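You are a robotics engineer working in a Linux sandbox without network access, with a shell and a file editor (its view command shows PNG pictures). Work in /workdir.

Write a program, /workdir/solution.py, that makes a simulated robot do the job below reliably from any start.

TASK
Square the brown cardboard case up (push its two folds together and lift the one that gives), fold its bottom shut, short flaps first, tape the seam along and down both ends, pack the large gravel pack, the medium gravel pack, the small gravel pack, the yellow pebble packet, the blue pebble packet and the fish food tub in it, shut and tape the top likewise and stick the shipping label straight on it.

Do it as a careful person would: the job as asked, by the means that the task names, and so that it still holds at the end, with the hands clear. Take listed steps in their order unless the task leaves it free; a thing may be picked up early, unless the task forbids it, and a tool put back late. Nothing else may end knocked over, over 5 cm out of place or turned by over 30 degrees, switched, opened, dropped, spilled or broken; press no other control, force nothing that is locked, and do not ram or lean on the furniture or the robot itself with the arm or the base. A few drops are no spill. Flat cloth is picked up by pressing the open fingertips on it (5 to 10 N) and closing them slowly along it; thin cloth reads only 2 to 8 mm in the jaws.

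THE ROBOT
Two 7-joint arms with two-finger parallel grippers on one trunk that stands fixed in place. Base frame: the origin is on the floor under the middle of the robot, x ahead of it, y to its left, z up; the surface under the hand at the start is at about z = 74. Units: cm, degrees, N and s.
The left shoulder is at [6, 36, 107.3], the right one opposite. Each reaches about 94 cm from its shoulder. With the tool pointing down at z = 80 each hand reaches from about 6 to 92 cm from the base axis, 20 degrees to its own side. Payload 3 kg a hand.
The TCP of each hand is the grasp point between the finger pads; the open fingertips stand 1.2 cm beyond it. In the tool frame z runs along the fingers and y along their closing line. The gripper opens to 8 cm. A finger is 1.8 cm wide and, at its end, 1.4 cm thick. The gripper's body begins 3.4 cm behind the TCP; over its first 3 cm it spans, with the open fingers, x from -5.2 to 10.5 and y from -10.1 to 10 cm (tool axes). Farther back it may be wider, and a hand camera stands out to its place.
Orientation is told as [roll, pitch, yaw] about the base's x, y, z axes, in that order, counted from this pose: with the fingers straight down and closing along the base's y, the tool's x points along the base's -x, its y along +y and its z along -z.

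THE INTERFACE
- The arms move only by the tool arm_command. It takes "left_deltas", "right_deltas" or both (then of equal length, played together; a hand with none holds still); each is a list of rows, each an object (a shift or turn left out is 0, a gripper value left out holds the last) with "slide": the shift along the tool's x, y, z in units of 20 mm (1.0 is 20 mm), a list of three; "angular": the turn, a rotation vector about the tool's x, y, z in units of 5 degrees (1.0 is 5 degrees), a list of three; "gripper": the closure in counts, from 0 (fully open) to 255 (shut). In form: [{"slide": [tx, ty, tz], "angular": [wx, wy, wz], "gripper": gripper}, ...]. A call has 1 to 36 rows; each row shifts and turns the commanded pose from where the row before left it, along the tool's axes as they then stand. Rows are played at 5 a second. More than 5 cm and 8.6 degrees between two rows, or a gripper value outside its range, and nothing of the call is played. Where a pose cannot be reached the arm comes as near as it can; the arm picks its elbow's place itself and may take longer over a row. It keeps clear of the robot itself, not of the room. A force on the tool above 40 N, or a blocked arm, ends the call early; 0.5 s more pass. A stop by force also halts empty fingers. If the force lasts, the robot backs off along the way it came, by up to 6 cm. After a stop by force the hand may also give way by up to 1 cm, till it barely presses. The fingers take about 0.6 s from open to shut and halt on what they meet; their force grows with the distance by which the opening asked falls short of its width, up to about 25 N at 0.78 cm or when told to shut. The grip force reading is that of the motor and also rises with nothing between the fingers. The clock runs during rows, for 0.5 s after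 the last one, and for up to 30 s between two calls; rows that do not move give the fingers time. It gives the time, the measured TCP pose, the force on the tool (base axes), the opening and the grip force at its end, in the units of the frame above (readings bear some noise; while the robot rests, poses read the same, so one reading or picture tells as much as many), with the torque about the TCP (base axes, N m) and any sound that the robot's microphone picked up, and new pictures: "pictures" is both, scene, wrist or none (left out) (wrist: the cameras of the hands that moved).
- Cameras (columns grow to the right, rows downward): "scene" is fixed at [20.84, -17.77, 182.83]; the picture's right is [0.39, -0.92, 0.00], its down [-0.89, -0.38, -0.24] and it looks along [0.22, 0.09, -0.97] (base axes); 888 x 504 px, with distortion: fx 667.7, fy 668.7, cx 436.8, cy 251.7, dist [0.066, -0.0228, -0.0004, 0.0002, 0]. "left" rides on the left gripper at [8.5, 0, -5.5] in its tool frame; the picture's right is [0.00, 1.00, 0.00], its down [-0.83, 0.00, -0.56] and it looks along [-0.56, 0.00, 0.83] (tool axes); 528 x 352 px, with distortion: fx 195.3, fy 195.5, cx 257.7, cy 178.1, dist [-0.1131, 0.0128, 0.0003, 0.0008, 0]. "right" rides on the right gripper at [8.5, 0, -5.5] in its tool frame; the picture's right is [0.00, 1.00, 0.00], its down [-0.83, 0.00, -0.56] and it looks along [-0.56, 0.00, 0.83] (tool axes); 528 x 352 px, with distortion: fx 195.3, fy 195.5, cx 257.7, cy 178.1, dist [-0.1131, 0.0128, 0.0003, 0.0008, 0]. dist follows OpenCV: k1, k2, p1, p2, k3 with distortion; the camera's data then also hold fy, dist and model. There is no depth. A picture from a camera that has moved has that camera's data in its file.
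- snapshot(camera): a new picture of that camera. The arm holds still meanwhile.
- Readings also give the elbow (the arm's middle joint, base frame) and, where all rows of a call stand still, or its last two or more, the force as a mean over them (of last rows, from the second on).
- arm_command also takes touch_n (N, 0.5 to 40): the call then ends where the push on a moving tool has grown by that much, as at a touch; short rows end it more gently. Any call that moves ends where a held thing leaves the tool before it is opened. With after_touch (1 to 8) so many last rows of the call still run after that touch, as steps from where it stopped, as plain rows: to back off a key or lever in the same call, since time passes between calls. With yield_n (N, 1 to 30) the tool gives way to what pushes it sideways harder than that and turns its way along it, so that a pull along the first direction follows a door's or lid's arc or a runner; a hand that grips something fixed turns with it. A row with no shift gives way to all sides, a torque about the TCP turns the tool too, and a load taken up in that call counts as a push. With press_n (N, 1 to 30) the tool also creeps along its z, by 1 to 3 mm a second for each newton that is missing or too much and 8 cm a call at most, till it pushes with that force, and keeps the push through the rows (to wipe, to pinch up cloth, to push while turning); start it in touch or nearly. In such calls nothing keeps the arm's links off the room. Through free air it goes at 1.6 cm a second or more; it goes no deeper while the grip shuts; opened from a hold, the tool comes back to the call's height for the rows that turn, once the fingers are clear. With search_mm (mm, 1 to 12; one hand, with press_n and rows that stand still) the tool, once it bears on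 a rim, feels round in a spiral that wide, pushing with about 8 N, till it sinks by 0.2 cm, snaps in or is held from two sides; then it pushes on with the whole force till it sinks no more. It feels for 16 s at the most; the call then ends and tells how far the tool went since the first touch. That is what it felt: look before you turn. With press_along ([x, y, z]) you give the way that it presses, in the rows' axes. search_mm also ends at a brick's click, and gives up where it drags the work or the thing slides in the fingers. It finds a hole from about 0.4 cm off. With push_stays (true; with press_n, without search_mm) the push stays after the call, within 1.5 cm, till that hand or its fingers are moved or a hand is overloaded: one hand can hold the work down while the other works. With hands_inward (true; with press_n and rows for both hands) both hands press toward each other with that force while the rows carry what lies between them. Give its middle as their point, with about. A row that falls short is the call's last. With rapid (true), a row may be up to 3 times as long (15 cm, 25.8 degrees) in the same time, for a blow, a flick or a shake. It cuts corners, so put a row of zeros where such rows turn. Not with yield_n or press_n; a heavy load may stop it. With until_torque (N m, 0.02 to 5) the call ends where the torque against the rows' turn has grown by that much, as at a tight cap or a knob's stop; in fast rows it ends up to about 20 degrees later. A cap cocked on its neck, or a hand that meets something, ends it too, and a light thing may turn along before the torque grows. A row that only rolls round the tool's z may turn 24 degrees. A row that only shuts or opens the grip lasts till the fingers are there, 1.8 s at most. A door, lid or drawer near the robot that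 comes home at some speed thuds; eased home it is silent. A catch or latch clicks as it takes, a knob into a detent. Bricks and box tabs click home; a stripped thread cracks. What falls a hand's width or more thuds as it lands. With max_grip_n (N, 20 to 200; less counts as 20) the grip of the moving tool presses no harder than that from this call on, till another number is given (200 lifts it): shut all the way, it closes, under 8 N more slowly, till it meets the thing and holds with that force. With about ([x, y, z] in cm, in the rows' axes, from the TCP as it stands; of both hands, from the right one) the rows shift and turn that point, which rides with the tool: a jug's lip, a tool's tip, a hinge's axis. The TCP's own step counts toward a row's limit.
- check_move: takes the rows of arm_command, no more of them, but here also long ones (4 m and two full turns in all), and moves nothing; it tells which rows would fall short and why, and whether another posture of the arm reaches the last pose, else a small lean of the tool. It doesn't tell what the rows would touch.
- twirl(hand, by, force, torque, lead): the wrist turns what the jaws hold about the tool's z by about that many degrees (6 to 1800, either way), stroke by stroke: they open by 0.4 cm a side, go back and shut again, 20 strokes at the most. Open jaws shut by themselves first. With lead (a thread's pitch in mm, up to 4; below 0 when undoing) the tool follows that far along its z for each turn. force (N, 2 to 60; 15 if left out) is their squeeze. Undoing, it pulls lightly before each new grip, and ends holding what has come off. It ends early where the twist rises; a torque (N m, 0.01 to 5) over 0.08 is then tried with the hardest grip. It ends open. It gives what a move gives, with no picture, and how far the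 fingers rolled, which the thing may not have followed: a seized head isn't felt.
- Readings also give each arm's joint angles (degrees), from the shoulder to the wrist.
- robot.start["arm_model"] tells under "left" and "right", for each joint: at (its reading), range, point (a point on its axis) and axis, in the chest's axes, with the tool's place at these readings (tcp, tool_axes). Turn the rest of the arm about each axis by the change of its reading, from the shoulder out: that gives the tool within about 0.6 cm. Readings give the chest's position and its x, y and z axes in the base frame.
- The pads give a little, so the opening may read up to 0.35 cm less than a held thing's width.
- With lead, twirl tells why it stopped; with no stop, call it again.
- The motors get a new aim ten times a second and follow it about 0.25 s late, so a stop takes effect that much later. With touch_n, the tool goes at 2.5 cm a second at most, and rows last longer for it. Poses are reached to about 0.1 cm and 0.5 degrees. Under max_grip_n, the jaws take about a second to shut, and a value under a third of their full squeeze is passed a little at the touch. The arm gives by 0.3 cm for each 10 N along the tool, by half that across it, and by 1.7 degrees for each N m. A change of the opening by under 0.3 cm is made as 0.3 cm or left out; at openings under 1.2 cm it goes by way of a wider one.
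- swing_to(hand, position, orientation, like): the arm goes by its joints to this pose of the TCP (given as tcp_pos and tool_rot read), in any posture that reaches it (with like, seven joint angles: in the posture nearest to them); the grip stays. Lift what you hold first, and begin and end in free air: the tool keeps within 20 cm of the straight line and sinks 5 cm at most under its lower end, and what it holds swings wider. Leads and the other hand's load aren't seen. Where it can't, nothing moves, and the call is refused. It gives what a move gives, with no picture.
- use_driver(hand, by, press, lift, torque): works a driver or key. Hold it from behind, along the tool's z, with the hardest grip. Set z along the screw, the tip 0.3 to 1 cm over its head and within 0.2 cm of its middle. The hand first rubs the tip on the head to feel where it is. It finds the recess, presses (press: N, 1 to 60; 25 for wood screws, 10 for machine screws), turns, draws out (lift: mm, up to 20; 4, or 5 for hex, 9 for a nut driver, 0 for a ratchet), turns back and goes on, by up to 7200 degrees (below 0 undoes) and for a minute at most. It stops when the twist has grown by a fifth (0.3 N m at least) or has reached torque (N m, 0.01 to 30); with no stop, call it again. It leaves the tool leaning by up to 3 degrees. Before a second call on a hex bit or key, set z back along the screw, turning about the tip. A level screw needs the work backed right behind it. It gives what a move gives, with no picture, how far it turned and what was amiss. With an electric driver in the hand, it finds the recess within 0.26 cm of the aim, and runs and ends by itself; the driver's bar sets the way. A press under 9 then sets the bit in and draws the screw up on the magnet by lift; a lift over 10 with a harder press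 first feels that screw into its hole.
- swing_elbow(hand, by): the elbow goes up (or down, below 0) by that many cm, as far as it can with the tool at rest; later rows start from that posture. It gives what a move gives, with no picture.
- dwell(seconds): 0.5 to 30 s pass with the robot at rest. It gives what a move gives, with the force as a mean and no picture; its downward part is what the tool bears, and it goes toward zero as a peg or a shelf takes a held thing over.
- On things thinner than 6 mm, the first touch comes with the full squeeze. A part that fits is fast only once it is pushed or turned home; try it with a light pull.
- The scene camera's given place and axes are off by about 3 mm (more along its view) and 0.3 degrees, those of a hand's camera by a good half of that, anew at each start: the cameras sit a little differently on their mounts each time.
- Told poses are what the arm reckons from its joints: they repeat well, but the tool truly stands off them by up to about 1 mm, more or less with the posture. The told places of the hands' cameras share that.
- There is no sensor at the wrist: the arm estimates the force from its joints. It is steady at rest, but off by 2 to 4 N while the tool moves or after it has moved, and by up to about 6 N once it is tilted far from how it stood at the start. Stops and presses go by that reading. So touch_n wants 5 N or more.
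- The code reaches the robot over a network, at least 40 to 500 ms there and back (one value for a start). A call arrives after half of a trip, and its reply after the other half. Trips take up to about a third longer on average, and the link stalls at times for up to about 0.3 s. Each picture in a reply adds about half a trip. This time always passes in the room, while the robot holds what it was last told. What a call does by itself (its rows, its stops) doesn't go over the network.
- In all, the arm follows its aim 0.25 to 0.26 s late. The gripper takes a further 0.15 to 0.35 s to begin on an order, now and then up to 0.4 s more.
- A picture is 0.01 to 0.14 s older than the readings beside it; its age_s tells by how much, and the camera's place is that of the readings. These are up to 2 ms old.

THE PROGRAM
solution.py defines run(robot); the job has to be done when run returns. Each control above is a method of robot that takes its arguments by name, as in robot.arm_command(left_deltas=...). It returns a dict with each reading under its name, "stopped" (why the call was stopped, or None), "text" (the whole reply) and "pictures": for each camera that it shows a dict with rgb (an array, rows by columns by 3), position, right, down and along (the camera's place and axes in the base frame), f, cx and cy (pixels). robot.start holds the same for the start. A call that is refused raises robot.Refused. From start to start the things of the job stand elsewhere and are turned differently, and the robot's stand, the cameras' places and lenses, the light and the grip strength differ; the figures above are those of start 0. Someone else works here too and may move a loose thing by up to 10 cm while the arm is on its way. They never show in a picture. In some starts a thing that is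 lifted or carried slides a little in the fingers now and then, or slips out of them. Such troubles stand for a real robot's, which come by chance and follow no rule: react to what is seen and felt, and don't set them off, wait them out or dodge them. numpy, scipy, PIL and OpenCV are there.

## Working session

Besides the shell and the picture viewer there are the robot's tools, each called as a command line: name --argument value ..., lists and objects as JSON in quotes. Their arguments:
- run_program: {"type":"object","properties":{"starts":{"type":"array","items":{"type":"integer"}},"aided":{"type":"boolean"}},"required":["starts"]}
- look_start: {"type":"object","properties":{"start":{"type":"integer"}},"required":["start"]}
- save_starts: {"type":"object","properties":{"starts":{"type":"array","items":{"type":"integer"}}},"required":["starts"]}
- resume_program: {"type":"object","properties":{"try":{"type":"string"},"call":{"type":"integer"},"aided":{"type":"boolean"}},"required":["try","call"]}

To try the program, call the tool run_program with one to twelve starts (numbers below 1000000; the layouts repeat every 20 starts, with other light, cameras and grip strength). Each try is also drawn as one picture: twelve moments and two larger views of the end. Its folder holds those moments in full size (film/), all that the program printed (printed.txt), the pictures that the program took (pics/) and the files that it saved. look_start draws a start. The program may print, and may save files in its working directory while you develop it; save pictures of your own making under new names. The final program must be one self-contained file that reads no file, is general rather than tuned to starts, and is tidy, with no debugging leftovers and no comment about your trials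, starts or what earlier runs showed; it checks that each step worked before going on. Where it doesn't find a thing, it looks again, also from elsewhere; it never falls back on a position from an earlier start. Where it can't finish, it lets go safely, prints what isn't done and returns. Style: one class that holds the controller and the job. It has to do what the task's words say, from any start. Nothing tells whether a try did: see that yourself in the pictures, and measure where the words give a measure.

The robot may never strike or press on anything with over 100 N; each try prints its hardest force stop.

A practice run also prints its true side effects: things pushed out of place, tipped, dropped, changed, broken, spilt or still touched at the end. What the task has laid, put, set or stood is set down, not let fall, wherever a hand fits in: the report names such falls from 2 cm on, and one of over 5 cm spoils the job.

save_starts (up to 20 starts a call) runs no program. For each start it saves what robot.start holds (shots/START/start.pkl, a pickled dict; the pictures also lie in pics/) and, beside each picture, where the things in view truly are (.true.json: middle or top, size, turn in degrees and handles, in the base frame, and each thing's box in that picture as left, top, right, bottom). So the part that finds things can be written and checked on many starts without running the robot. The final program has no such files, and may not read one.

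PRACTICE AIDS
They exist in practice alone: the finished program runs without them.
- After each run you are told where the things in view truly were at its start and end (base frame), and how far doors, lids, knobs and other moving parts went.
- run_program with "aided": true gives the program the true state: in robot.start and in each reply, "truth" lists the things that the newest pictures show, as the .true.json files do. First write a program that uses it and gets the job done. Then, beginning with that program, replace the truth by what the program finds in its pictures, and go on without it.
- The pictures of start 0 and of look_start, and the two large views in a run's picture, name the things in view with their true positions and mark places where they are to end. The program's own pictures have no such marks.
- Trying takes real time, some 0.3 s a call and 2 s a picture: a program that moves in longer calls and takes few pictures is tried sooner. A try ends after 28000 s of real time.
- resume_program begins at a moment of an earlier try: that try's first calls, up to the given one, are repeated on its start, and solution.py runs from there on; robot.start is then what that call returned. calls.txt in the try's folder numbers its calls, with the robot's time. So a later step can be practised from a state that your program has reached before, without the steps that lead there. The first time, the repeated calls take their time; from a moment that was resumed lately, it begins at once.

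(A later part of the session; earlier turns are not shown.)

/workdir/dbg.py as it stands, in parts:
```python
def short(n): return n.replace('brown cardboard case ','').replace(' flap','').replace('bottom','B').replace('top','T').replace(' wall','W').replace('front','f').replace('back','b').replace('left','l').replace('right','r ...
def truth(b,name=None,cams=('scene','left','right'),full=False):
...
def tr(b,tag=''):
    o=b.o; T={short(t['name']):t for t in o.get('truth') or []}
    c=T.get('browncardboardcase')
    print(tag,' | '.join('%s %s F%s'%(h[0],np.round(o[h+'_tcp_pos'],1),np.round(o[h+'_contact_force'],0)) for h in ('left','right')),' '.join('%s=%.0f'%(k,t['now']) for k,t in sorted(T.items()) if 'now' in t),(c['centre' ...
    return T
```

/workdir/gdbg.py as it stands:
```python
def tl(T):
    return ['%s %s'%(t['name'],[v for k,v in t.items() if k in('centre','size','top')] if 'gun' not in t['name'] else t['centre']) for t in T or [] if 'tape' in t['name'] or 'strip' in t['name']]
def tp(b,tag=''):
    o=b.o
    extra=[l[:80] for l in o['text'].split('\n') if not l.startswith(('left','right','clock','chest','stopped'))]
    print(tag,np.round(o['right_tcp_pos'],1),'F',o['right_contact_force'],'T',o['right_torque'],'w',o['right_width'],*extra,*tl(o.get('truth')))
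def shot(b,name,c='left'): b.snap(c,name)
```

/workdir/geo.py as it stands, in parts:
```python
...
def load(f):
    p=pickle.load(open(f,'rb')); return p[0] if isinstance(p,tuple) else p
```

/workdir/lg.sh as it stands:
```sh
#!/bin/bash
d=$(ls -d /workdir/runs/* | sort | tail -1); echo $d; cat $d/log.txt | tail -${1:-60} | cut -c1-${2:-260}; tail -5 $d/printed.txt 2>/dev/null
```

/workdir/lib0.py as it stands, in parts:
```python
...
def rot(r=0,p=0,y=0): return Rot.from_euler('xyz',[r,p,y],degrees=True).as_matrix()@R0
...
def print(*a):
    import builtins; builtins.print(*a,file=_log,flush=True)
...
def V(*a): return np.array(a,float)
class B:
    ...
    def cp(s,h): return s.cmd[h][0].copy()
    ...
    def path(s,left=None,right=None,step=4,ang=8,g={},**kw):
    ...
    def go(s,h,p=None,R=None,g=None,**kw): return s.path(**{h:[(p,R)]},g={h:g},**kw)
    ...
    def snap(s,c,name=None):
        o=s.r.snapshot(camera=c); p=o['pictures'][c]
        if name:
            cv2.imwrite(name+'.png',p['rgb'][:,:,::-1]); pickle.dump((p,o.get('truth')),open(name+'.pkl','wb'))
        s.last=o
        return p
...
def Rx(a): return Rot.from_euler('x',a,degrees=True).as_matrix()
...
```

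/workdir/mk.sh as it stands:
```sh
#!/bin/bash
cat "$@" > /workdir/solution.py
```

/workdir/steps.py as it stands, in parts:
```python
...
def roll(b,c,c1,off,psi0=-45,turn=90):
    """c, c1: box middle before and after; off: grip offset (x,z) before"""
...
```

View /workdir/start0/pics/000_scene.png

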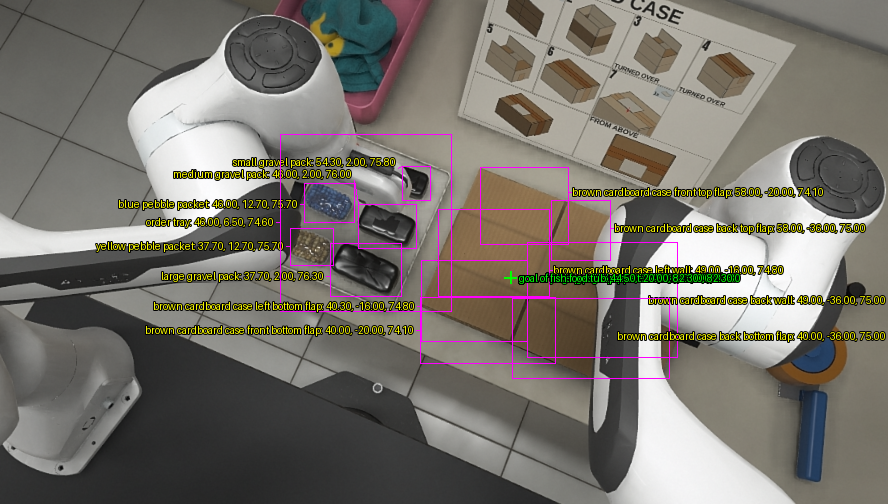

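```bash
cd /workdir && tail -8 runs/020_start0/calls.txt | cut -c1-200; tail -12 runs/020_start0/log.txt | cut -c1-250; cat e12.py; cat e6.py | head -60; cat kin.py
```

```text
28 58.3 s arm_command
29 59.5 s arm_command
30 60.7 s arm_command
31 61.9 s arm_command
32 63.1 s arm_command
33 64.3 s arm_command
34 65.9 s arm_command
35 86.5 s dwell
start l [ 43.9   6.9 102.2] F[-1. -0. -0.] | r [ 49.  -33.1  86.4] F[ 0. -0.  1.] bB=0 bT=0 bW=46 fB=0 fT=0 lW=134 rB=-0 rT=-0 
dwell l [ 43.9   6.9 102.2] F[-1. -0. -0.] | r [ 49.  -33.1  86.4] F[ 0. -0.  1.] bB=0 bT=0 bW=46 fB=0 fT=0 lW=134 rB=-0 rT=-0 
120 l [ 43.9   6.9 102.2] F[-1.  0.  1.] | r [ 49.  -35.4  88.9] F[ 0.  1. -0.] bB=0 bT=0 bW=61 fB=0 fT=0 lW=119 rB=-0 rT=-0 
110 l [ 43.9   6.9 102.2] F[-1.  0.  1.] | r [ 49.1 -37.5  90.1] F[1. 1. 0.] bB=0 bT=0 bW=70 fB=0 fT=0 lW=110 rB=-0 rT=-0 
100 l [ 43.9   6.9 102.2] F[-1.  0.  1.] | r [ 49.1 -39.8  90.8] F[1. 2. 1.] bB=0 bT=0 bW=80 fB=0 fT=0 lW=100 rB=-0 rT=-0 
95 l [ 43.9   6.9 102.2] F[-1.  0.  1.] | r [ 49.  -41.1  91.1] F[1. 1. 1.] bB=0 bT=0 bW=85 fB=0 fT=0 lW=95 rB=-0 rT=-0 
90 l [ 43.9   6.9 102.2] F[-1.  0.  1.] | r [ 49.1 -42.3  91.1] F[1. 1. 0.] bB=0 bT=0 bW=88 fB=0 fT=0 lW=92 rB=-0 rT=-0 
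85 l [ 43.9   6.9 102.2] F[-1.  0.  0.] | r [ 49.  -43.6  91. ] F[1. 1. 1.] bB=0 bT=0 bW=88 fB=0 fT=0 lW=92 rB=-0 rT=-0 
80 l [ 43.9   6.9 102.2] F[-1.  0.  1.] | r [ 49.  -44.8  90.9] F[0. 1. 1.] bB=0 bT=0 bW=88 fB=0 fT=0 lW=92 rB=-0 rT=-0 
75 l [ 43.9   6.9 102.2] F[-1.  0.  1.] | r [ 49.1 -46.   90.8] F[-1.  1.  4.] bB=0 bT=0 bW=91 fB=0 fT=0 rB=-0 rT=-0 
 l [ 43.9   6.9 102.2] F[-2. -0.  1.] | r [ 49.  -48.9  93.6] F[1. 2. 0.] bB=0 bT=0 bW=92 fB=0 fT=0 rB=-0 rT=-0 
dwell l [ 43.9   6.9 102.2] F[-2. -0.  1.] | r [ 49.  -48.9  93.6] F[1. 2. 1.] bB=0 bT=0 bW=92 fB=0 fT=0 rB=-0 rT=-0 
def run(robot):
    b=B(robot)
    square(b,49,-8,-48)
    T=truth(b,'s1')
    c=V(*T['bW']['centre']); c[2]=82.3
    roll(b,c,V(52,-30,87),(0,2.2))
    truth(b,'s2',full=True)
    shortflaps(b,V(52,-30),92)
    truth(b,'s3')
def run(robot):
    b=B(robot)
    G=Rz(10); h=V(49,-67,76.9)+G@V(-4.8,-1.7,0); R=G@rot(0,-21,0)
    b.path(left=[(V(40,25,110),rot())],right=[(h-R[:,2]*10,R)])
    b.go('right',h,step=2); b.grip('right',255,5); tp(b,'grip')
    b.go('right',h+V(0,0,20),step=1.5); tp(b,'lift')
    X=46.5
    b.go('right',*gunpose((X,-45,85),-90,70)); tp(b)
    p,R=camframe(V(X,-28,78),V(36,-3,96),V(0,0,1))
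    b.go('left',V(30,5,105),rot(0,0,-140)); b.go('left',p,R)
    for k,(f,x,y) in enumerate(((45,46.5,-26),(70,40,-26),(90,46.5,-36),(45,33,-26))):
        z=76.6 if k<3 else 75.5
        b.go('right',*gunpose((x,y,z+4),-90,f)); b.go('right',*gunpose((x,y,z+.3),-90,f),step=2); tp(b,'over %d'%f)
        al=[float(a) for a in b.cR('right').T@V(0,0,-1)]
        b.path(right=[(None,None)]*6,press_n=7,press_along=al); tp(b,'press'); shot(b,'t%d_0'%k)
        for i in range(3):
            b.go('right',b.cp('right')+V(0,-3,0),step=0.7,press_n=7,press_along=al); tp(b,'drag')
        shot(b,'t%d_1'%k)
        b.go('right',b.cp('right')+V(0,0,3),step=1); tp(b,'up'); shot(b,'t%d_2'%k)
import numpy as np, pickle, math
from scipy.spatial.transform import Rotation as Rot
_d=pickle.load(open('/workdir/shots/0/start.pkl','rb'))
class Arm:
    def __init__(s,h):
        m=_d['arm_model'][h]; s.at=np.array(m['at']); s.lim=np.array(m['range']); s.P=np.array(m['point'])+[0,0,107.29]
        s.A=np.array(m['axis']); s.A/=np.linalg.norm(s.A,axis=1)[:,None]; s.t=np.array(m['tcp'])+[0,0,107.29]; s.T=np.array(m['tool_axes']).T
        s.Kx=[np.array([[0,-a[2],a[1]],[a[2],0,-a[0]],[-a[1],a[0],0]]) for a in s.A]
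    def fk(s,q):
        R=np.eye(3); t=np.zeros(3); P=np.zeros((7,3)); A=np.zeros((7,3)); d=np.radians(q-s.at)
        for i in range(7):
            P[i]=R@s.P[i]+t; A[i]=R@s.A[i]; K=s.Kx[i]
            Ri=np.eye(3)+math.sin(d[i])*K+(1-math.cos(d[i]))*K@K
            t=t+R@(s.P[i]-Ri@s.P[i]); R=R@Ri
        return R@s.t+t,R@s.T,P,A
    def ik(s,p,R,q,it=60,center=0.0):
        q=np.array(q,float); mid=s.lim.mean(1); half=(s.lim[:,1]-s.lim[:,0])/2
        for k in range(it):
            p0,R0,P,A=s.fk(q); e=np.r_[(p-p0)/30,Rot.from_matrix(R@R0.T).as_rotvec()]
            n=np.linalg.norm(e)
            if n<2e-3 and (k>3 or not center): return q,True
            J=np.vstack([np.cross(A,p0-P).T/30,A.T]); Ji=J.T@np.linalg.inv(J@J.T+1e-3*np.eye(6))
            dq=Ji@(e*min(1,0.4/n))
            if center and k<it-15:
                u=(q-mid)/half; dq+=(np.eye(7)-Ji@J)@(-center*u**7)
            q=np.clip(q+np.degrees(dq),s.lim[:,0],s.lim[:,1])
        return q,n<5e-3
    def margin(s,q): return min((q-s.lim[:,0]).min(),(s.lim[:,1]-q).min())
    def sols(s,p,R,n=30,seed=0):
        r=np.random.default_rng(seed); out=[]
        for _ in range(n):
            q,ok=s.ik(p,R,r.uniform(s.lim[:,0]*.8+s.lim[:,1]*.2,s.lim[:,0]*.2+s.lim[:,1]*.8),center=0.2)
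            if ok: out.append(q)
        return out
    def track(s,poses,q,center=0.3):
        Q=[]
        for p,R in poses:
            q1,ok=s.ik(p,R,q,it=40,center=center)
            if not ok or (Q and np.abs(q1-q).max()>35): return Q,False
            q=q1; Q.append(q)
        return Q,True
ARM={h:Arm(h) for h in ('left','right')}
```

```bash
cd /workdir && python3 -c "
import json
d=json.load(open('shots/0/pics/'+sorted(__import__('os').listdir('shots/0/pics'))[-1]))
print(type(d))
" ; ls shots/0/pics; python3 - <<'E'
import json,glob
for f in glob.glob('/workdir/shots/0/pics/*scene*.true.json'):
    d=json.load(open(f))
    for t in (d if isinstance(d,list) else d.get('things',d)): print(json.dumps(t)[:420])
E
```

```text
<class 'dict'>
000_left.json
000_left.png
000_left.true.json
000_right.json
000_right.png
000_right.true.json
000_scene.json
000_scene.png
000_scene.true.json
{"name": "large gravel pack", "centre": [37.7, 2.0, 76.3], "size": [10.8, 5.4, 3.9], "yaw": -92.0, "tilt": 0, "foot_top_z": [74.4, 78.3], "box": [330, 243, 401, 296]}
{"name": "brown cardboard case inside", "top": [44.5, -20.0, 82.3], "size": [22.8, 14.8], "yaw": -90.0}
{"name": "medium gravel pack", "centre": [46.0, 2.0, 76.0], "size": [9.2, 5.0, 3.3], "yaw": -89.0, "tilt": 0, "foot_top_z": [74.4, 77.7], "box": [358, 204, 416, 248]}
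{"name": "small gravel pack", "centre": [54.3, 2.0, 75.8], "size": [7.0, 4.4, 2.8], "yaw": -86.0, "tilt": 0, "foot_top_z": [74.4, 77.2], "box": [402, 166, 430, 200]}
{"name": "yellow pebble packet", "centre": [37.7, 12.7, 75.7], "size": [7.6, 4.7, 2.6], "yaw": -88.0, "tilt": 0, "foot_top_z": [74.4, 77.0], "box": [290, 228, 333, 265]}
{"name": "blue pebble packet", "centre": [46.0, 12.7, 75.7], "size": [7.6, 4.7, 2.6], "yaw": -93.0, "tilt": 0, "foot_top_z": [74.4, 77.0], "box": [304, 183, 354, 222]}
{"name": "fish food tub", "centre": [54.3, 12.7, 76.3], "size": [4.8, 4.8, 3.8], "yaw": -90.0, "tilt": 0, "foot_top_z": [74.4, 78.2]}
{"name": "shipping label", "centre": [66.5, -55.0, 81.5], "size": [6.4, 9.6, 0.0], "yaw": -90.0, "tilt": 0, "foot_top_z": [81.4, 81.6]}
{"name": "brown cardboard case back wall", "centre": [49.0, -36.0, 75.0], "moves": "turns", "axis": [-1.0, 0.0, 0.0], "pivot": [49.0, -48.0, 74.9], "now": 178.0, "shut_open": [90.0, 0.0], "box": [527, 242, 677, 357]}
{"name": "brown cardboard case back bottom flap", "centre": [40.0, -36.0, 75.0], "handles": [[36.7, -39.9, 75.0]], "moves": "turns", "axis": [0.0, -1.0, 0.0], "pivot": [44.0, -36.0, 75.0], "now": 0.0, "shut_open": [90.0, 0.0], "box": [512, 298, 669, 378]}
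{"name": "brown cardboard case back top flap", "centre": [58.0, -36.0, 75.0], "handles": [[61.3, -36.0, 75.0]], "moves": "turns", "axis": [0.0, 1.0, 0.0], "pivot": [54.0, -36.0, 75.0], "now": 0.0, "shut_open": [90.0, 0.0], "box": [551, 200, 610, 260]}
{"name": "order tray", "centre": [46.0, 6.5, 74.6], "size": [22.0, 26.0, 1.2], "yaw": -90.0, "tilt": 0, "foot_top_z": [74.0, 75.2], "box": [280, 134, 451, 311]}
{"name": "brown cardboard case front bottom flap", "centre": [40.0, -20.0, 74.1], "handles": [[36.7, -16.1, 74.1]], "moves": "turns", "axis": [0.0, 1.0, 0.0], "pivot": [44.0, -20.0, 74.1], "now": 0.0, "shut_open": [90.0, 0.0], "box": [420, 297, 555, 363]}
{"name": "brown cardboard case front top flap", "centre": [58.0, -20.0, 74.1], "handles": [[61.3, -20.0, 74.1]], "moves": "turns", "axis": [0.0, -1.0, 0.0], "pivot": [54.0, -20.0, 74.1], "now": 0.0, "shut_open": [90.0, 0.0], "box": [480, 167, 568, 244]}
{"name": "brown cardboard case left bottom flap", "centre": [40.3, -16.0, 74.8], "handles": [[37.1, -18.6, 74.9]], "moves": "turns", "axis": [0.0, -1.0, 0.03], "pivot": [44.3, -16.0, 74.8], "now": 0.0, "shut_open": [90.0, 0.0], "box": [421, 260, 527, 341]}
{"name": "brown cardboard case left wall", "centre": [49.0, -16.0, 74.8], "moves": "turns", "axis": [-1.0, 0.0, 0.0], "pivot": [49.0, -24.0, 74.9], "now": 2.0, "shut_open": [90.0, 0.0], "box": [438, 209, 549, 296]}
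```

```bash
cd /workdir && cat > e13.py <<'E'
def run(robot):
    b=B(robot)
    b.go('right',b.cp('right')+V(0,-3,8),step=3)
    T=truth(b,'s1',full=True)
    c=V(*T['bW']['centre']); c[2]=82.3
    roll(b,c,V(52,-30,87),(0,2.2))
    truth(b,'s2',full=True)
E
./mk.sh lib0.py dbg.py gdbg.py steps.py e13.py
```

```text
(no output)
```

resume_program --try "runs/020_start0" --call 35 --aided true

```text
start 0: the program ran to its end; ended at 111 s after 17 calls; force stops 1, the hardest at 54 N; side effects: none; picture: runs/023_start0/film.png
truly, at the start (base frame, cm): large gravel pack middle [37.7, 2.0, 76.3], turned -92.0 degrees; brown cardboard case inside top [44.5, -20.0, 82.3], turned -90.0 degrees; medium gravel pack middle [46.0, 2.0, 76.0], turned -89.0 degrees; small gravel pack middle [54.3, 2.0, 75.8], turned -86.0 degrees; yellow pebble packet middle [37.7, 12.7, 75.7], turned -88.0 degrees; blue pebble packet middle [46.0, 12.7, 75.7], turned -93.0 degrees; fish food tub middle [54.3, 12.7, 76.3], turned -90.0 degrees; shipping label middle [66.5, -55.0, 81.5], turned -90.0 degrees; brown cardboard case back wall middle [49.0, -36.0, 75.0], turned to 178.0 degrees (shut 90.0, open 0.0); brown cardboard case back bottom flap middle [40.0, -36.0, 75.0], turned to 0.0 degrees (shut 90.0, open 0.0); brown cardboard case back top flap middle [58.0, -36.0, 75.0], turned to 0.0 degrees (shut 90.0, open 0.0); order tray middle [46.0, 6.5, 74.6], turned -90.0 degrees; brown cardboard case front bottom flap middle [40.0, -20.0, 74.1], turned to 0.0 degrees (shut 90.0, open 0.0); brown cardboard case front top flap middle [58.0, -20.0, 74.1], turned to 0.0 degrees (shut 90.0, open 0.0); brown cardboard case left bottom flap middle [40.3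, -16.0, 74.8], turned to 0.0 degrees (shut 90.0, open 0.0); brown cardboard case left wall middle [49.0, -16.0, 74.8], turned to 2.0 degrees (shut 90.0, open 0.0)
truly, at the end (base frame, cm): brown cardboard case middle [47.2, -30.2, 74.1], turned -89.0 degrees; large gravel pack middle [37.7, 2.0, 76.3], turned -92.0 degrees; medium gravel pack middle [46.0, 2.0, 76.0], turned -89.0 degrees; small gravel pack middle [54.3, 2.0, 75.8], turned -86.0 degrees; yellow pebble packet middle [37.7, 12.7, 75.7], turned -88.0 degrees; blue pebble packet middle [46.0, 12.7, 75.7], turned -93.0 degrees; fish food tub middle [54.3, 12.7, 76.3], turned -90.0 degrees; shipping label middle [66.5, -55.0, 81.5], turned -90.0 degrees; brown cardboard case left top flap middle [55.6, -17.9, 82.3], turned to 1.2 degrees (shut 90.0, open 0.0); brown cardboard case right top flap middle [56.2, -42.0, 82.3], turned to 1.5 degrees (shut 90.0, open 0.0); brown cardboard case right wall middle [47.5, -42.3, 82.3], turned to 90.6 degrees (shut 90.0, open 0.0); brown cardboard case left wall middle [46.9, -18.0, 82.3], turned to 90.6 degrees (shut 90.0, open 0.0); brown cardboard case back top flap middle [56.2, -29.8, 90.5], turned to 0.2 degrees (shut 90.0, open 0.0); brown cardboard case back wall middle [47.2, -30.0, 90.5], turned to 89.4 degrees (shut 90.0, open 0.0); brown cardboard case right bottom flap middle [38.8, -42.5, 82.3], turned to -0.0 degrees (shut 90.0, open 0.0); brown cardboard case left bottom flap middle [38.2, -18.2, 82.3], turned to 0.0 degrees (shut 90.0, open 0.0)
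truly, parts that move: brown cardboard case back wall turns from 90 (shut) to 0 (open) degrees: 178 at the start, 45.2 to 178 on the way, 89.4 at the end; brown cardboard case back bottom flap turns from 90 (shut) to 0 (open) degrees: 0 at the start, 0 to 0.2 on the way, 0.2 at the end; brown cardboard case back top flap turns from 90 (shut) to 0 (open) degrees: 0 at the start, 0 to 0.2 on the way, 0.2 at the end; brown cardboard case front bottom flap turns from 90 (shut) to 0 (open) degrees: 0 at the start, 0 to 0.2 on the way, 0.1 at the end; brown cardboard case front top flap turns from 90 (shut) to 0 (open) degrees: 0 at the start, 0 to 0.1 on the way, 0.1 at the end; brown cardboard case left bottom flap turns from 90 (shut) to 0 (open) degrees: 0 at the start, 0 to 0 on the way, 0 at the end; brown cardboard case left wall turns from 90 (shut) to 0 (open) degrees: 2 at the start, 2 to 134.8 on the way, 90.6 at the end; brown cardboard case left top flap turns from 90 (shut) to 0 (open) degrees: 0 at the start, 0 to 5.2 on the way, 1.2 at the end
```

```bash
cd /workdir && ./lg.sh 60 230 | sed 's/[a-z][BT]=-\?0 //g'
```

```text
/workdir/runs/023_start0
   s1 bW=92 rW=88 ('browncardboardcase', [49.1, -33.6, 74.1], -90.0, 0) ('inside', [44.6, -33.6, 82.3], -90.0, None) ('bluetapegun', [49.0, -67.0, 76.9], 10.0, 0)
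      bB [40.1, -34.0, 90.5] [0.0, -1.0, 0.0] [44.1, -34.0, 90.5]
      bT [58.1, -34.0, 90.5] [0.0, 1.0, 0.0] [54.1, -34.0, 90.5]
      bW [49.1, -34.0, 90.5] [-1.0, 0.0, 0.0] [49.1, -46.0, 90.3]
      rB [40.4, -46.0, 82.3] [0.0, 0.03, -1.0] [44.5, -45.9, 82.3]
      rT [57.8, -45.9, 82.3] [0.0, -0.03, 1.0] [53.8, -45.9, 82.3]
      rW [49.1, -45.9, 82.3] [-1.0, 0.0, 0.0] [49.1, -45.6, 74.3]
at l [ 49.  -18.8  84.4] F[-3.  2.  2.] | r [ 49.1 -49.1  84.5] F[1. 0. 3.] bW=92 lW=88 rW=88 ([49.1, -33.6, 74.1], -90.0, 0)
  stopped: stopped in row 10 (right hand): the force on the tool changed by as much as was asked; the commanded pose now 
touch l [ 49.  -20.3  84.4] F[-4.  0.  3.] | r [ 49.2 -47.9  84.5] F[ 2. -1.  2.] bW=91 lW=89 rW=89 ([49.2, -33.8, 74.1], -89.0, 0)
gap 0.17029176787884204
squeeze l [ 49.1 -20.2  84.5] F[-2. 10.  3.] | r [ 49.1 -47.8  84.5] F[  2. -10.   2.] bW=91 lW=89 rW=89 ([49.1, -33.8, 74.1], -89.0, 0)
lift l [ 52.  -16.3  93. ] F[-3.  6.  2.] | r [ 51.9 -43.8  93. ] F[ 2. -7.  2.] bW=87 lW=93 rW=93 ([49.2, -30.8, 74.4], -91.0, 0)
turn l [ 54.3 -16.6  90.8] F[-4.  1.  3.] | r [ 54.2 -43.5  90.8] F[ 0. -1.  3.] bW=90 lT=5 lW=90 rT=4 rW=90 ([47.3, -30.3, 74.1], -88.0, 0)
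low l [ 54.4 -16.4  88.1] F[-3.  6. 10.] | r [ 54.3 -43.6  88.2] F[-1. -3. 17.] bW=89 lT=5 lW=91 rT=2 rW=91 ([47.3, -30.3, 74.1], -88.0, 0)
down l [ 54.5 -16.4  87.8] F[-2.  7. 25.] | r [ 54.2 -43.6  86.8] F[ 1. -5.  3.] bW=89 lT=4 lW=91 rT=2 rW=91 ([47.2, -30.2, 74.1], -89.0, 0)
free l [ 54.2 -15.7  87. ] F[-3.  0.  3.] | r [ 54.2 -44.3  87. ] F[0. 2. 2.] bW=89 lT=1 lW=91 rT=2 rW=91 ([47.2, -30.2, 74.1], -89.0, 0)
away l [ 54.2 -10.4 101.1] F[-4. -0.  4.] | r [ 54.1 -49.6 101. ] F[-0.  0.  2.] bW=89 lT=1 lW=91 rT=2 rW=91 ([47.2, -30.2, 74.1], -89.0, 0)
   s2 bW=89 lT=1 lW=91 rT=2 rW=91 ('browncardboardcase', [47.2, -30.2, 74.1], -89.0, 0)
      bT [56.2, -29.8, 90.5] [-0.02, 1.0, 0.0] [52.2, -29.9, 90.5]
      bW [47.2, -30.0, 90.5] [-1.0, -0.02, 0.0] [47.5, -42.0, 90.3]
      lB [38.2, -18.2, 82.3] [0.0, 0.01, 1.0] [42.3, -18.1, 82.3]
      lT [55.6, -17.9, 82.3] [0.0, -0.01, -1.0] [51.6, -17.9, 82.3]
      lW [46.9, -18.0, 82.3] [-1.0, -0.02, 0.0] [46.9, -18.1, 90.3]
      rB [38.8, -42.5, 82.3] [0.0, -0.01, -1.0] [42.8, -42.4, 82.3]
      rT [56.2, -42.0, 82.3] [0.0, 0.01, 1.0] [52.1, -42.2, 82.3]
      rW [47.5, -42.3, 82.3] [-1.0, -0.02, 0.0] [47.5, -42.2, 74.3]
```

View /workdir/runs/023_start0/film.png

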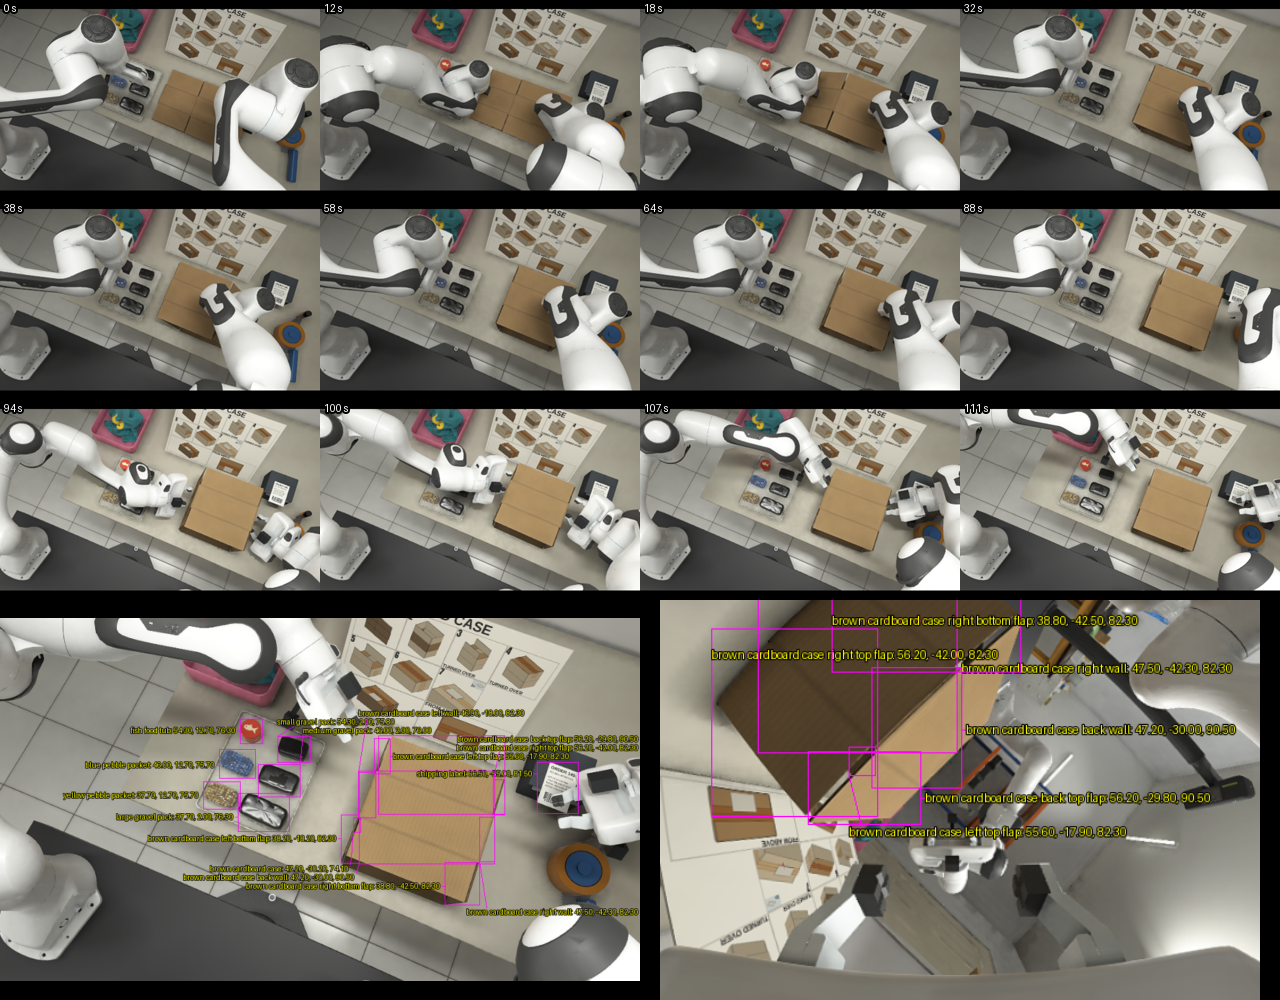

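```bash
cd /workdir; ls runs/023_start0 runs/023_start0/film runs/023_start0/pics; cat runs/023_start0/calls.txt | tail -20
```

```text
runs/023_start0:
calls.txt
film
film.png
log.txt
pics
printed.txt
s1.png
s1_left.pkl
s1_right.pkl
s1_scene.pkl
s2.png
s2_left.pkl
s2_right.pkl
s2_scene.pkl
solution.py

runs/023_start0/film:
00_0s.png
01_12s.png
02_18s.png
03_32s.png
04_38s.png
05_58s.png
06_64s.png
07_88s.png
08_94s.png
09_100s.png
10_107s.png
11_111s.png

runs/023_start0/pics:
048_scene.json
048_scene.png
049_left.json
049_left.png
050_right.json
050_right.png
053_scene.json
053_scene.png
064_scene.json
064_scene.png
065_left.json
065_left.png
066_right.json
066_right.png
33 64.3 s arm_command
34 65.9 s arm_command
35 86.5 s dwell
36 87.7 s arm_command
37 87.8 s snapshot
38 88.0 s snapshot
39 88.2 s snapshot
40 94.0 s arm_command
41 94.1 s snapshot
42 96.7 s arm_command
43 97.9 s arm_command
44 100.1 s arm_command
45 103.7 s arm_command
46 104.9 s arm_command
47 106.9 s arm_command
48 108.3 s arm_command
49 110.1 s arm_command
50 110.2 s snapshot
51 110.4 s snapshot
52 110.5 s snapshot
```

```bash
cd /workdir && cat > e13.py <<'E'
def mv(b,dl,dr,**k): b.path(left=[(b.cp('left')+dl,None)],right=[(b.cp('right')+dr,None)],**k)
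def cz(b):
    T={short(t['name']):t for t in b.o.get('truth') or []}
    print('      ',[(k,T[k]['centre']) for k in ('bW','lW','rW','bB','bT') if k in T])
def run(robot):
    b=B(robot)
    b.snap('scene'); b.snap('left'); b.snap('right')
    for sq in (0,0.25,0.25):
        mv(b,V(0,-sq,0),V(0,sq,0),step=0.2); tr(b,'sq')
        for i in range(4):
            mv(b,V(0,0,.5),V(0,0,.5),step=0.25); tr(b,'up'); cz(b)
        b.o=b.r.dwell(seconds=2); tr(b,'dwell'); cz(b)
        truth(b,'a%d'%(sq*100+b.n)); b.n+=1
        mv(b,V(0,sq*0+0.6,0),V(0,-0.6,0),step=0.2)
        mv(b,V(0,0,-2),V(0,0,-2),step=0.5)
        mv(b,V(0,-0.6,0),V(0,0.6,0),step=0.2)
E
./mk.sh lib0.py dbg.py gdbg.py steps.py e13.py
```

```text
(no output)
```

resume_program --try "runs/023_start0" --call 43 --aided true

```text
start 0: the program ran to its end; ended at 135 s after 39 calls; force stops 0; side effects: order box right is still touched; order box left is still touched; picture: runs/024_start0/film.png
truly, at the start (base frame, cm): large gravel pack middle [37.7, 2.0, 76.3], turned -92.0 degrees; brown cardboard case inside top [44.5, -20.0, 82.3], turned -90.0 degrees; medium gravel pack middle [46.0, 2.0, 76.0], turned -89.0 degrees; small gravel pack middle [54.3, 2.0, 75.8], turned -86.0 degrees; yellow pebble packet middle [37.7, 12.7, 75.7], turned -88.0 degrees; blue pebble packet middle [46.0, 12.7, 75.7], turned -93.0 degrees; fish food tub middle [54.3, 12.7, 76.3], turned -90.0 degrees; shipping label middle [66.5, -55.0, 81.5], turned -90.0 degrees; brown cardboard case back wall middle [49.0, -36.0, 75.0], turned to 178.0 degrees (shut 90.0, open 0.0); brown cardboard case back bottom flap middle [40.0, -36.0, 75.0], turned to 0.0 degrees (shut 90.0, open 0.0);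 brown cardboard case back top flap middle [58.0, -36.0, 75.0], turned to 0.0 degrees (shut 90.0, open 0.0); order tray middle [46.0, 6.5, 74.6], turned -90.0 degrees; brown cardboard case front bottom flap middle [40.0, -20.0, 74.1], turned to 0.0 degrees (shut 90.0, open 0.0); brown cardboard case front top flap middle [58.0, -20.0, 74.1], turned to 0.0 degrees (shut 90.0, open 0.0); brown cardboard case left bottom flap middle [40.3, -16.0, 74.8], turned to 0.0 degrees (shut 90.0, open 0.0); brown cardboard case left wall middle [49.0, -16.0, 74.8], turned to 2.0 degrees (shut 90.0, open 0.0)
truly, at the end (base frame, cm): brown cardboard case middle [49.0, -34.2, 74.1], turned -91.0 degrees; large gravel pack middle [37.7, 2.0, 76.3], turned -92.0 degrees; yellow pebble packet middle [37.7, 12.7, 75.7], turned -88.0 degrees; fish food tub middle [54.3, 12.7, 76.3], turned -90.0 degrees; shipping label middle [66.5, -55.0, 81.5], turned -90.0 degrees; brown cardboard case left wall middle [49.1, -22.0, 82.3], turned to 90.3 degrees (shut 90.0, open 0.0); brown cardboard case right wall middle [48.9, -46.3, 82.3], turned to 90.2 degrees (shut 90.0, open 0.0); brown cardboard case left top flap middle [57.8, -22.1, 82.3], turned to 0.0 degrees (shut 90.0, open 0.0); brown cardboard case right top flap middle [57.6, -46.4, 82.3], turned to -0.0 degrees (shut 90.0, open 0.0); brown cardboard case right bottom flap middle [40.2, -46.2, 82.3], turned to -0.0 degrees (shut 90.0, open 0.0); brown cardboard case left bottom flap middle [40.4, -21.9, 82.3], turned to 0.0 degrees (shut 90.0, open 0.0); brown cardboard case back wall middle [49.0, -34.1, 90.5], turned to 89.8 degrees (shut 90.0, open 0.0); brown cardboard case back top flap middle [58.1, -34.2, 90.5], turned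 to 0.1 degrees (shut 90.0, open 0.0); brown cardboard case back bottom flap middle [40.0, -34.0, 90.5], turned to 0.2 degrees (shut 90.0, open 0.0); brown cardboard case front top flap middle [58.1, -34.3, 74.2], turned to 0.1 degrees (shut 90.0, open 0.0); brown cardboard case front bottom flap middle [40.0, -34.1, 74.2], turned to 0.1 degrees (shut 90.0, open 0.0)
truly, parts that move: brown cardboard case back wall turns from 90 (shut) to 0 (open) degrees: 178 at the start, 89.6 to 178 on the way, 89.8 at the end; brown cardboard case back bottom flap turns from 90 (shut) to 0 (open) degrees: 0 at the start, 0 to 0.2 on the way, 0.2 at the end; brown cardboard case back top flap turns from 90 (shut) to 0 (open) degrees: 0 at the start, 0 to 0.1 on the way, 0.1 at the end; brown cardboard case front bottom flap turns from 90 (shut) to 0 (open) degrees: 0 at the start, 0 to 0.1 on the way, 0.1 at the end; brown cardboard case front top flap turns from 90 (shut) to 0 (open) degrees: 0 at the start, 0 to 0.1 on the way, 0.1 at the end; brown cardboard case left bottom flap turns from 90 (shut) to 0 (open) degrees: 0 at the start, 0 to 0 on the way, 0 at the end; brown cardboard case left wall turns from 90 (shut) to 0 (open) degrees: 2 at the start, 2 to 90.5 on the way, 90.3 at the end; brown cardboard case right wall turns from 90 (shut) to 0 (open) degrees: 88.4 at the start, 88.4 to 90.4 on the way, 90.2 at the end
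```

```bash
cd /workdir && ./lg.sh 60 230 | sed 's/[a-z][BT]=-\?0 //g'
```

```text
/workdir/runs/024_start0
sq l [ 49.1 -20.3  84.5] F[-3.  8.  3.] | r [ 49.  -47.9  84.5] F[ 2. -9.  1.] bW=91 lW=89 rW=89 ([49.1, -33.9, 74.1], -89.0, 0)
up l [ 49.1 -20.3  85. ] F[-3.  8.  2.] | r [ 49.  -47.9  85. ] F[ 2. -9.  0.] bW=91 lW=89 rW=89 ([49.1, -33.9, 74.1], -89.0, 0)
       [('bW', [49.1, -34.2, 90.5]), ('lW', [48.9, -21.9, 82.3]), ('rW', [49.3, -46.2, 82.3]), ('bB', [40.1, -34.3, 90.5]), ('bT', [58.2, -34.0, 90.5])]
up l [ 49.2 -20.2  85.5] F[-4. 10.  2.] | r [ 49.  -47.8  85.5] F[ 2. -9.  0.] bW=91 lW=89 rW=89 ([49.1, -33.9, 74.1], -89.0, 0)
       [('bW', [49.1, -34.1, 90.5]), ('lW', [48.9, -21.8, 82.3]), ('rW', [49.3, -46.2, 82.3]), ('bB', [40.1, -34.3, 90.5]), ('bT', [58.1, -34.0, 90.5])]
up l [ 49.1 -20.2  86. ] F[-4. 10.  2.] | r [ 49.  -47.8  86. ] F[ 2. -8.  0.] bW=91 lW=89 rW=89 ([49.1, -33.9, 74.1], -89.0, 0)
       [('bW', [49.1, -34.1, 90.5]), ('lW', [48.9, -21.8, 82.3]), ('rW', [49.2, -46.1, 82.3]), ('bB', [40.0, -34.2, 90.5]), ('bT', [58.1, -34.0, 90.5])]
up l [ 49.1 -20.3  86.6] F[-4. 10.  4.] | r [ 49.  -47.9  86.5] F[ 2. -8.  1.] bW=91 lW=89 rW=89 ([49.1, -33.9, 74.1], -89.0, 0)
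       [('bW', [49.1, -34.1, 90.5]), ('lW', [48.9, -21.8, 82.3]), ('rW', [49.2, -46.2, 82.3]), ('bB', [40.0, -34.2, 90.5]), ('bT', [58.1, -34.0, 90.5])]
dwell l [ 49.1 -20.3  86.6] F[-4. 10.  4.] | r [ 49.  -47.9  86.5] F[ 2. -8.  1.] bW=91 lW=89 rW=89 ([49.1, -33.9, 74.1], -89.0, 0)
       [('bW', [49.1, -34.1, 90.5]), ('lW', [48.9, -21.8, 82.3]), ('rW', [49.2, -46.2, 82.3]), ('bB', [40.0, -34.2, 90.5]), ('bT', [58.1, -34.0, 90.5])]
   a0 bW=91 lW=89 rW=89 ('browncardboardcase', [49.1, -33.9, 74.1], -89.0, 0)
sq l [ 49.2 -20.3  84.5] F[-3. 14.  4.] | r [ 49.  -47.9  84.6] F[  2. -13.   3.] bW=91 lW=89 rW=89 ([49.1, -34.0, 74.1], -89.0, 0)
up l [ 49.2 -20.3  85. ] F[-3. 14.  2.] | r [ 49.  -47.9  85.1] F[  2. -13.   2.] bW=90 lW=90 rW=90 ([49.0, -34.0, 74.1], -90.0, 0)
       [('bW', [49.0, -34.1, 90.5]), ('lW', [48.9, -21.9, 82.3]), ('rW', [49.1, -46.2, 82.3]), ('bB', [40.0, -34.2, 90.5]), ('bT', [58.1, -34.1, 90.5])]
up l [ 49.2 -20.3  85.6] F[-4. 14.  2.] | r [ 49.1 -47.9  85.6] F[  2. -12.   2.] bW=90 lW=90 rW=90 ([49.0, -34.0, 74.1], -90.0, 0)
       [('bW', [49.0, -34.1, 90.5]), ('lW', [49.0, -21.9, 82.3]), ('rW', [49.1, -46.2, 82.3]), ('bB', [40.0, -34.2, 90.5]), ('bT', [58.1, -34.1, 90.5])]
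up l [ 49.2 -20.3  86.1] F[-3. 15.  1.] | r [ 49.  -47.9  86.1] F[  1. -13.   2.] bW=90 lW=90 rW=90 ([49.0, -34.1, 74.1], -90.0, 0)
       [('bW', [49.0, -34.1, 90.5]), ('lW', [49.0, -22.0, 82.3]), ('rW', [49.1, -46.3, 82.3]), ('bB', [40.0, -34.2, 90.5]), ('bT', [58.1, -34.1, 90.5])]
up l [ 49.3 -20.3  86.6] F[-3. 15.  3.] | r [ 49.  -47.9  86.6] F[  2. -12.   2.] bW=90 lW=90 rW=90 ([49.0, -34.1, 74.1], -90.0, 0)
       [('bW', [49.0, -34.1, 90.5]), ('lW', [49.0, -22.0, 82.3]), ('rW', [49.0, -46.3, 82.3]), ('bB', [39.9, -34.1, 90.5]), ('bT', [58.0, -34.1, 90.5])]
dwell l [ 49.3 -20.3  86.6] F[-3. 15.  3.] | r [ 49.  -47.9  86.6] F[  1. -12.   2.] bW=90 lW=90 rW=90 ([49.0, -34.1, 74.1], -90.0, 0)
       [('bW', [49.0, -34.1, 90.5]), ('lW', [49.0, -22.0, 82.3]), ('rW', [49.0, -46.3, 82.3]), ('bB', [39.9, -34.1, 90.5]), ('bT', [58.0, -34.1, 90.5])]
   a26 bW=90 lW=90 rW=90 ('browncardboardcase', [49.0, -34.1, 74.1], -90.0, 0)
sq l [ 49.3 -20.4  84.6] F[-3. 21.  3.] | r [ 49.  -48.   84.7] F[  1. -19.   4.] bW=90 lW=90 rW=90 ([49.0, -34.2, 74.1], -90.0, 0)
up l [ 49.4 -20.4  85. ] F[-3. 20.  2.] | r [ 49.1 -47.9  85.1] F[  1. -18.   3.] bW=90 lW=90 rW=90 ([49.0, -34.2, 74.1], -90.0, 0)
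       [('bW', [49.0, -34.1, 90.5]), ('lW', [49.1, -22.0, 82.3]), ('rW', [48.9, -46.3, 82.3]), ('bB', [39.9, -34.0, 90.5]), ('bT', [58.0, -34.2, 90.5])]
up l [ 49.3 -20.4  85.6] F[-2. 20.  2.] | r [ 49.  -47.9  85.7] F[  2. -19.   2.] bW=90 lW=90 rW=90 ([49.0, -34.2, 74.1], -90.0, 0)
       [('bW', [49.0, -34.1, 90.5]), ('lW', [49.1, -22.0, 82.3]), ('rW', [48.9, -46.3, 82.3]), ('bB', [39.9, -34.0, 90.5]), ('bT', [58.0, -34.2, 90.5])]
up l [ 49.3 -20.4  86.1] F[-3. 20.  3.] | r [ 49.  -47.9  86.1] F[  2. -18.   2.] bW=90 lW=90 rW=90 ([49.0, -34.2, 74.1], -91.0, 0)
       [('bW', [49.0, -34.1, 90.5]), ('lW', [49.1, -22.0, 82.3]), ('rW', [48.9, -46.3, 82.3]), ('bB', [40.0, -34.0, 90.5]), ('bT', [58.0, -34.2, 90.5])]
up l [ 49.4 -20.3  86.6] F[-4. 20.  3.] | r [ 49.  -47.9  86.7] F[  2. -18.   2.] bW=90 lW=90 rW=90 ([49.0, -34.2, 74.1], -91.0, 0)
       [('bW', [49.0, -34.1, 90.5]), ('lW', [49.2, -22.0, 82.3]), ('rW', [48.8, -46.3, 82.3]), ('bB', [40.0, -34.0, 90.5]), ('bT', [58.0, -34.2, 90.5])]
dwell l [ 49.4 -20.3  86.6] F[-4. 20.  3.] | r [ 49.  -47.9  86.7] F[  2. -18.   2.] bW=90 lW=90 rW=90 ([49.0, -34.2, 74.1], -91.0, 0)
       [('bW', [49.0, -34.1, 90.5]), ('lW', [49.2, -22.0, 82.3]), ('rW', [48.8, -46.3, 82.3]), ('bB', [40.0, -34.0, 90.5]), ('bT', [58.0, -34.2, 90.5])]
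   a27 bW=90 lW=90 rW=90 ('browncardboardcase', [49.0, -34.2, 74.1], -91.0, 0)
```

```bash
cd /workdir && cat > e13.py <<'E'
def mf(b,h='right'):
    b.o=b.r.dwell(seconds=0.5); return V(*b.o[h+'_contact_force'])
def run(robot):
    b=B(robot)
    b.snap('scene')
    for name,R,g,tip in (('vert open',rot(0,0,90),0,V(0,0,1.2)),('vert shut',rot(0,0,90),255,V(0,0,1.2)),
                     ('slant38',Rx(38)@rot(0,0,90),64,V(-0.9,0,1.2)),('slant10',Rx(10)@rot(0,0,90),64,V(-0.9,0,1.2)),
                     ('roll20 shut',Rx(20)@rot(0,0,0),255,V(0,1.2,1.2)),('roll20 open',Rx(20)@rot(0,0,0),0,V(0,5.2,1.2))):
        T=tr(b,name); c=V(*T['browncardboardcase']['centre']) if 'browncardboardcase' in T else V(49,-33.6,0)
        cs=[R@(tip*V(1,s,1)) for s in (1,-1)]; o=min(cs,key=lambda v:v[2]) if abs(cs[0][2]-cs[1][2])>.1 else cs[0]
        p=V(c[0],c[1],90.65)-o
        b.go('right',p+V(0,0,3),R,g=g); b.go('right',p+V(0,0,.4),step=1)
        F0=mf(b); b.go('right',p-V(0,0,.75),step=0.3); print('  press',mf(b)-F0)
        for dx in (1,1,-1,-1,-1,-1,1,1):
            b.go('right',b.cp('right')+V(dx,0,0),step=0.25); T={short(t['name']):t for t in b.o.get('truth') or []}
            print('     ',dx,V(*b.o['right_contact_force'])-F0,T.get('bW',{}).get('centre'),T.get('bW',{}).get('now'))
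        b.go('right',b.cp('right')+V(0,0,4),step=1)
E
./mk.sh lib0.py dbg.py gdbg.py steps.py e13.py
```

```text
(no output)
```

resume_program --try "runs/023_start0" --call 39 --aided true

```text
start 0: the program ran to its end; ended at 205 s after 85 calls; force stops 0; side effects: none; picture: runs/025_start0/film.png
truly, at the start (base frame, cm): large gravel pack middle [37.7, 2.0, 76.3], turned -92.0 degrees; brown cardboard case inside top [44.5, -20.0, 82.3], turned -90.0 degrees; medium gravel pack middle [46.0, 2.0, 76.0], turned -89.0 degrees; small gravel pack middle [54.3, 2.0, 75.8], turned -86.0 degrees; yellow pebble packet middle [37.7, 12.7, 75.7], turned -88.0 degrees; blue pebble packet middle [46.0, 12.7, 75.7], turned -93.0 degrees; fish food tub middle [54.3, 12.7, 76.3], turned -90.0 degrees; shipping label middle [66.5, -55.0, 81.5], turned -90.0 degrees; brown cardboard case back wall middle [49.0, -36.0, 75.0], turned to 178.0 degrees (shut 90.0, open 0.0); brown cardboard case back bottom flap middle [40.0, -36.0, 75.0], turned to 0.0 degrees (shut 90.0, open 0.0); brown cardboard case back top flap middle [58.0, -36.0, 75.0], turned to 0.0 degrees (shut 90.0, open 0.0); order tray middle [46.0, 6.5, 74.6], turned -90.0 degrees; brown cardboard case front bottom flap middle [40.0, -20.0, 74.1], turned to 0.0 degrees (shut 90.0, open 0.0); brown cardboard case front top flap middle [58.0, -20.0, 74.1], turned to 0.0 degrees (shut 90.0, open 0.0); brown cardboard case left bottom flap middle [40.3, -16.0, 74.8], turned to 0.0 degrees (shut 90.0, open 0.0); brown cardboard case left wall middle [49.0, -16.0, 74.8], turned to 2.0 degrees (shut 90.0, open 0.0)
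truly, at the end (base frame, cm): brown cardboard case middle [48.5, -25.9, 74.1], turned -88.0 degrees; large gravel pack middle [37.7, 2.0, 76.3], turned -92.0 degrees; brown cardboard case inside top [44.0, -26.1, 82.3], turned -88.0 degrees; medium gravel pack middle [46.0, 2.0, 76.0], turned -89.0 degrees; small gravel pack middle [54.3, 2.0, 75.8], turned -86.0 degrees; yellow pebble packet middle [37.7, 12.7, 75.7], turned -88.0 degrees; blue pebble packet middle [46.0, 12.7, 75.7], turned -93.0 degrees; fish food tub middle [54.3, 12.7, 76.3], turned -90.0 degrees; shipping label middle [66.5, -55.0, 81.5], turned -90.0 degrees; brown cardboard case back wall middle [48.8, -34.4, 88.0], turned to 122.1 degrees (shut 90.0, open 0.0); brown cardboard case left wall middle [48.2, -18.0, 81.2], turned to 57.9 degrees (shut 90.0, open 0.0); brown cardboard case back top flap middle [57.9, -34.0, 88.0], turned to 0.1 degrees (shut 90.0, open 0.0); brown cardboard case back bottom flap middle [39.8, -34.7, 88.0], turned to 0.2 degrees (shut 90.0, open 0.0); brown cardboard case left top flap middle [56.9, -17.6, 81.2], turned to 0.0 degrees (shut 90.0, open 0.0); brown cardboard case left bottom flap middle [39.5, -18.3, 81.2], turned to 0.0 degrees (shut 90.0, open 0.0); brown cardboard case front bottom flap middle [39.5, -26.2, 74.2], turned to 1.0 degrees (shut 90.0, open 0.0)
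truly, parts that move: brown cardboard case back wall turns from 90 (shut) to 0 (open) degrees: 178 at the start, 91.6 to 178 on the way, 122.1 at the end; brown cardboard case back bottom flap turns from 90 (shut) to 0 (open) degrees: 0 at the start, 0 to 0.2 on the way, 0.2 at the end; brown cardboard case back top flap turns from 90 (shut) to 0 (open) degrees: 0 at the start, 0 to 0.1 on the way, 0.1 at the end; brown cardboard case front bottom flap turns from 90 (shut) to 0 (open) degrees: 0 at the start, 0 to 1 on the way, 1 at the end; brown cardboard case front top flap turns from 90 (shut) to 0 (open) degrees: 0 at the start, 0 to 1.1 on the way, 1.1 at the end; brown cardboard case left bottom flap turns from 90 (shut) to 0 (open) degrees: 0 at the start, 0 to 0 on the way, 0 at the end; brown cardboard case left wall turns from 90 (shut) to 0 (open) degrees: 2 at the start, 2 to 88.5 on the way, 57.9 at the end; brown cardboard case right wall turns from 90 (shut) to 0 (open) degrees: 88.4 at the start, 57.9 to 88.5 on the way, 57.9 at the end
```

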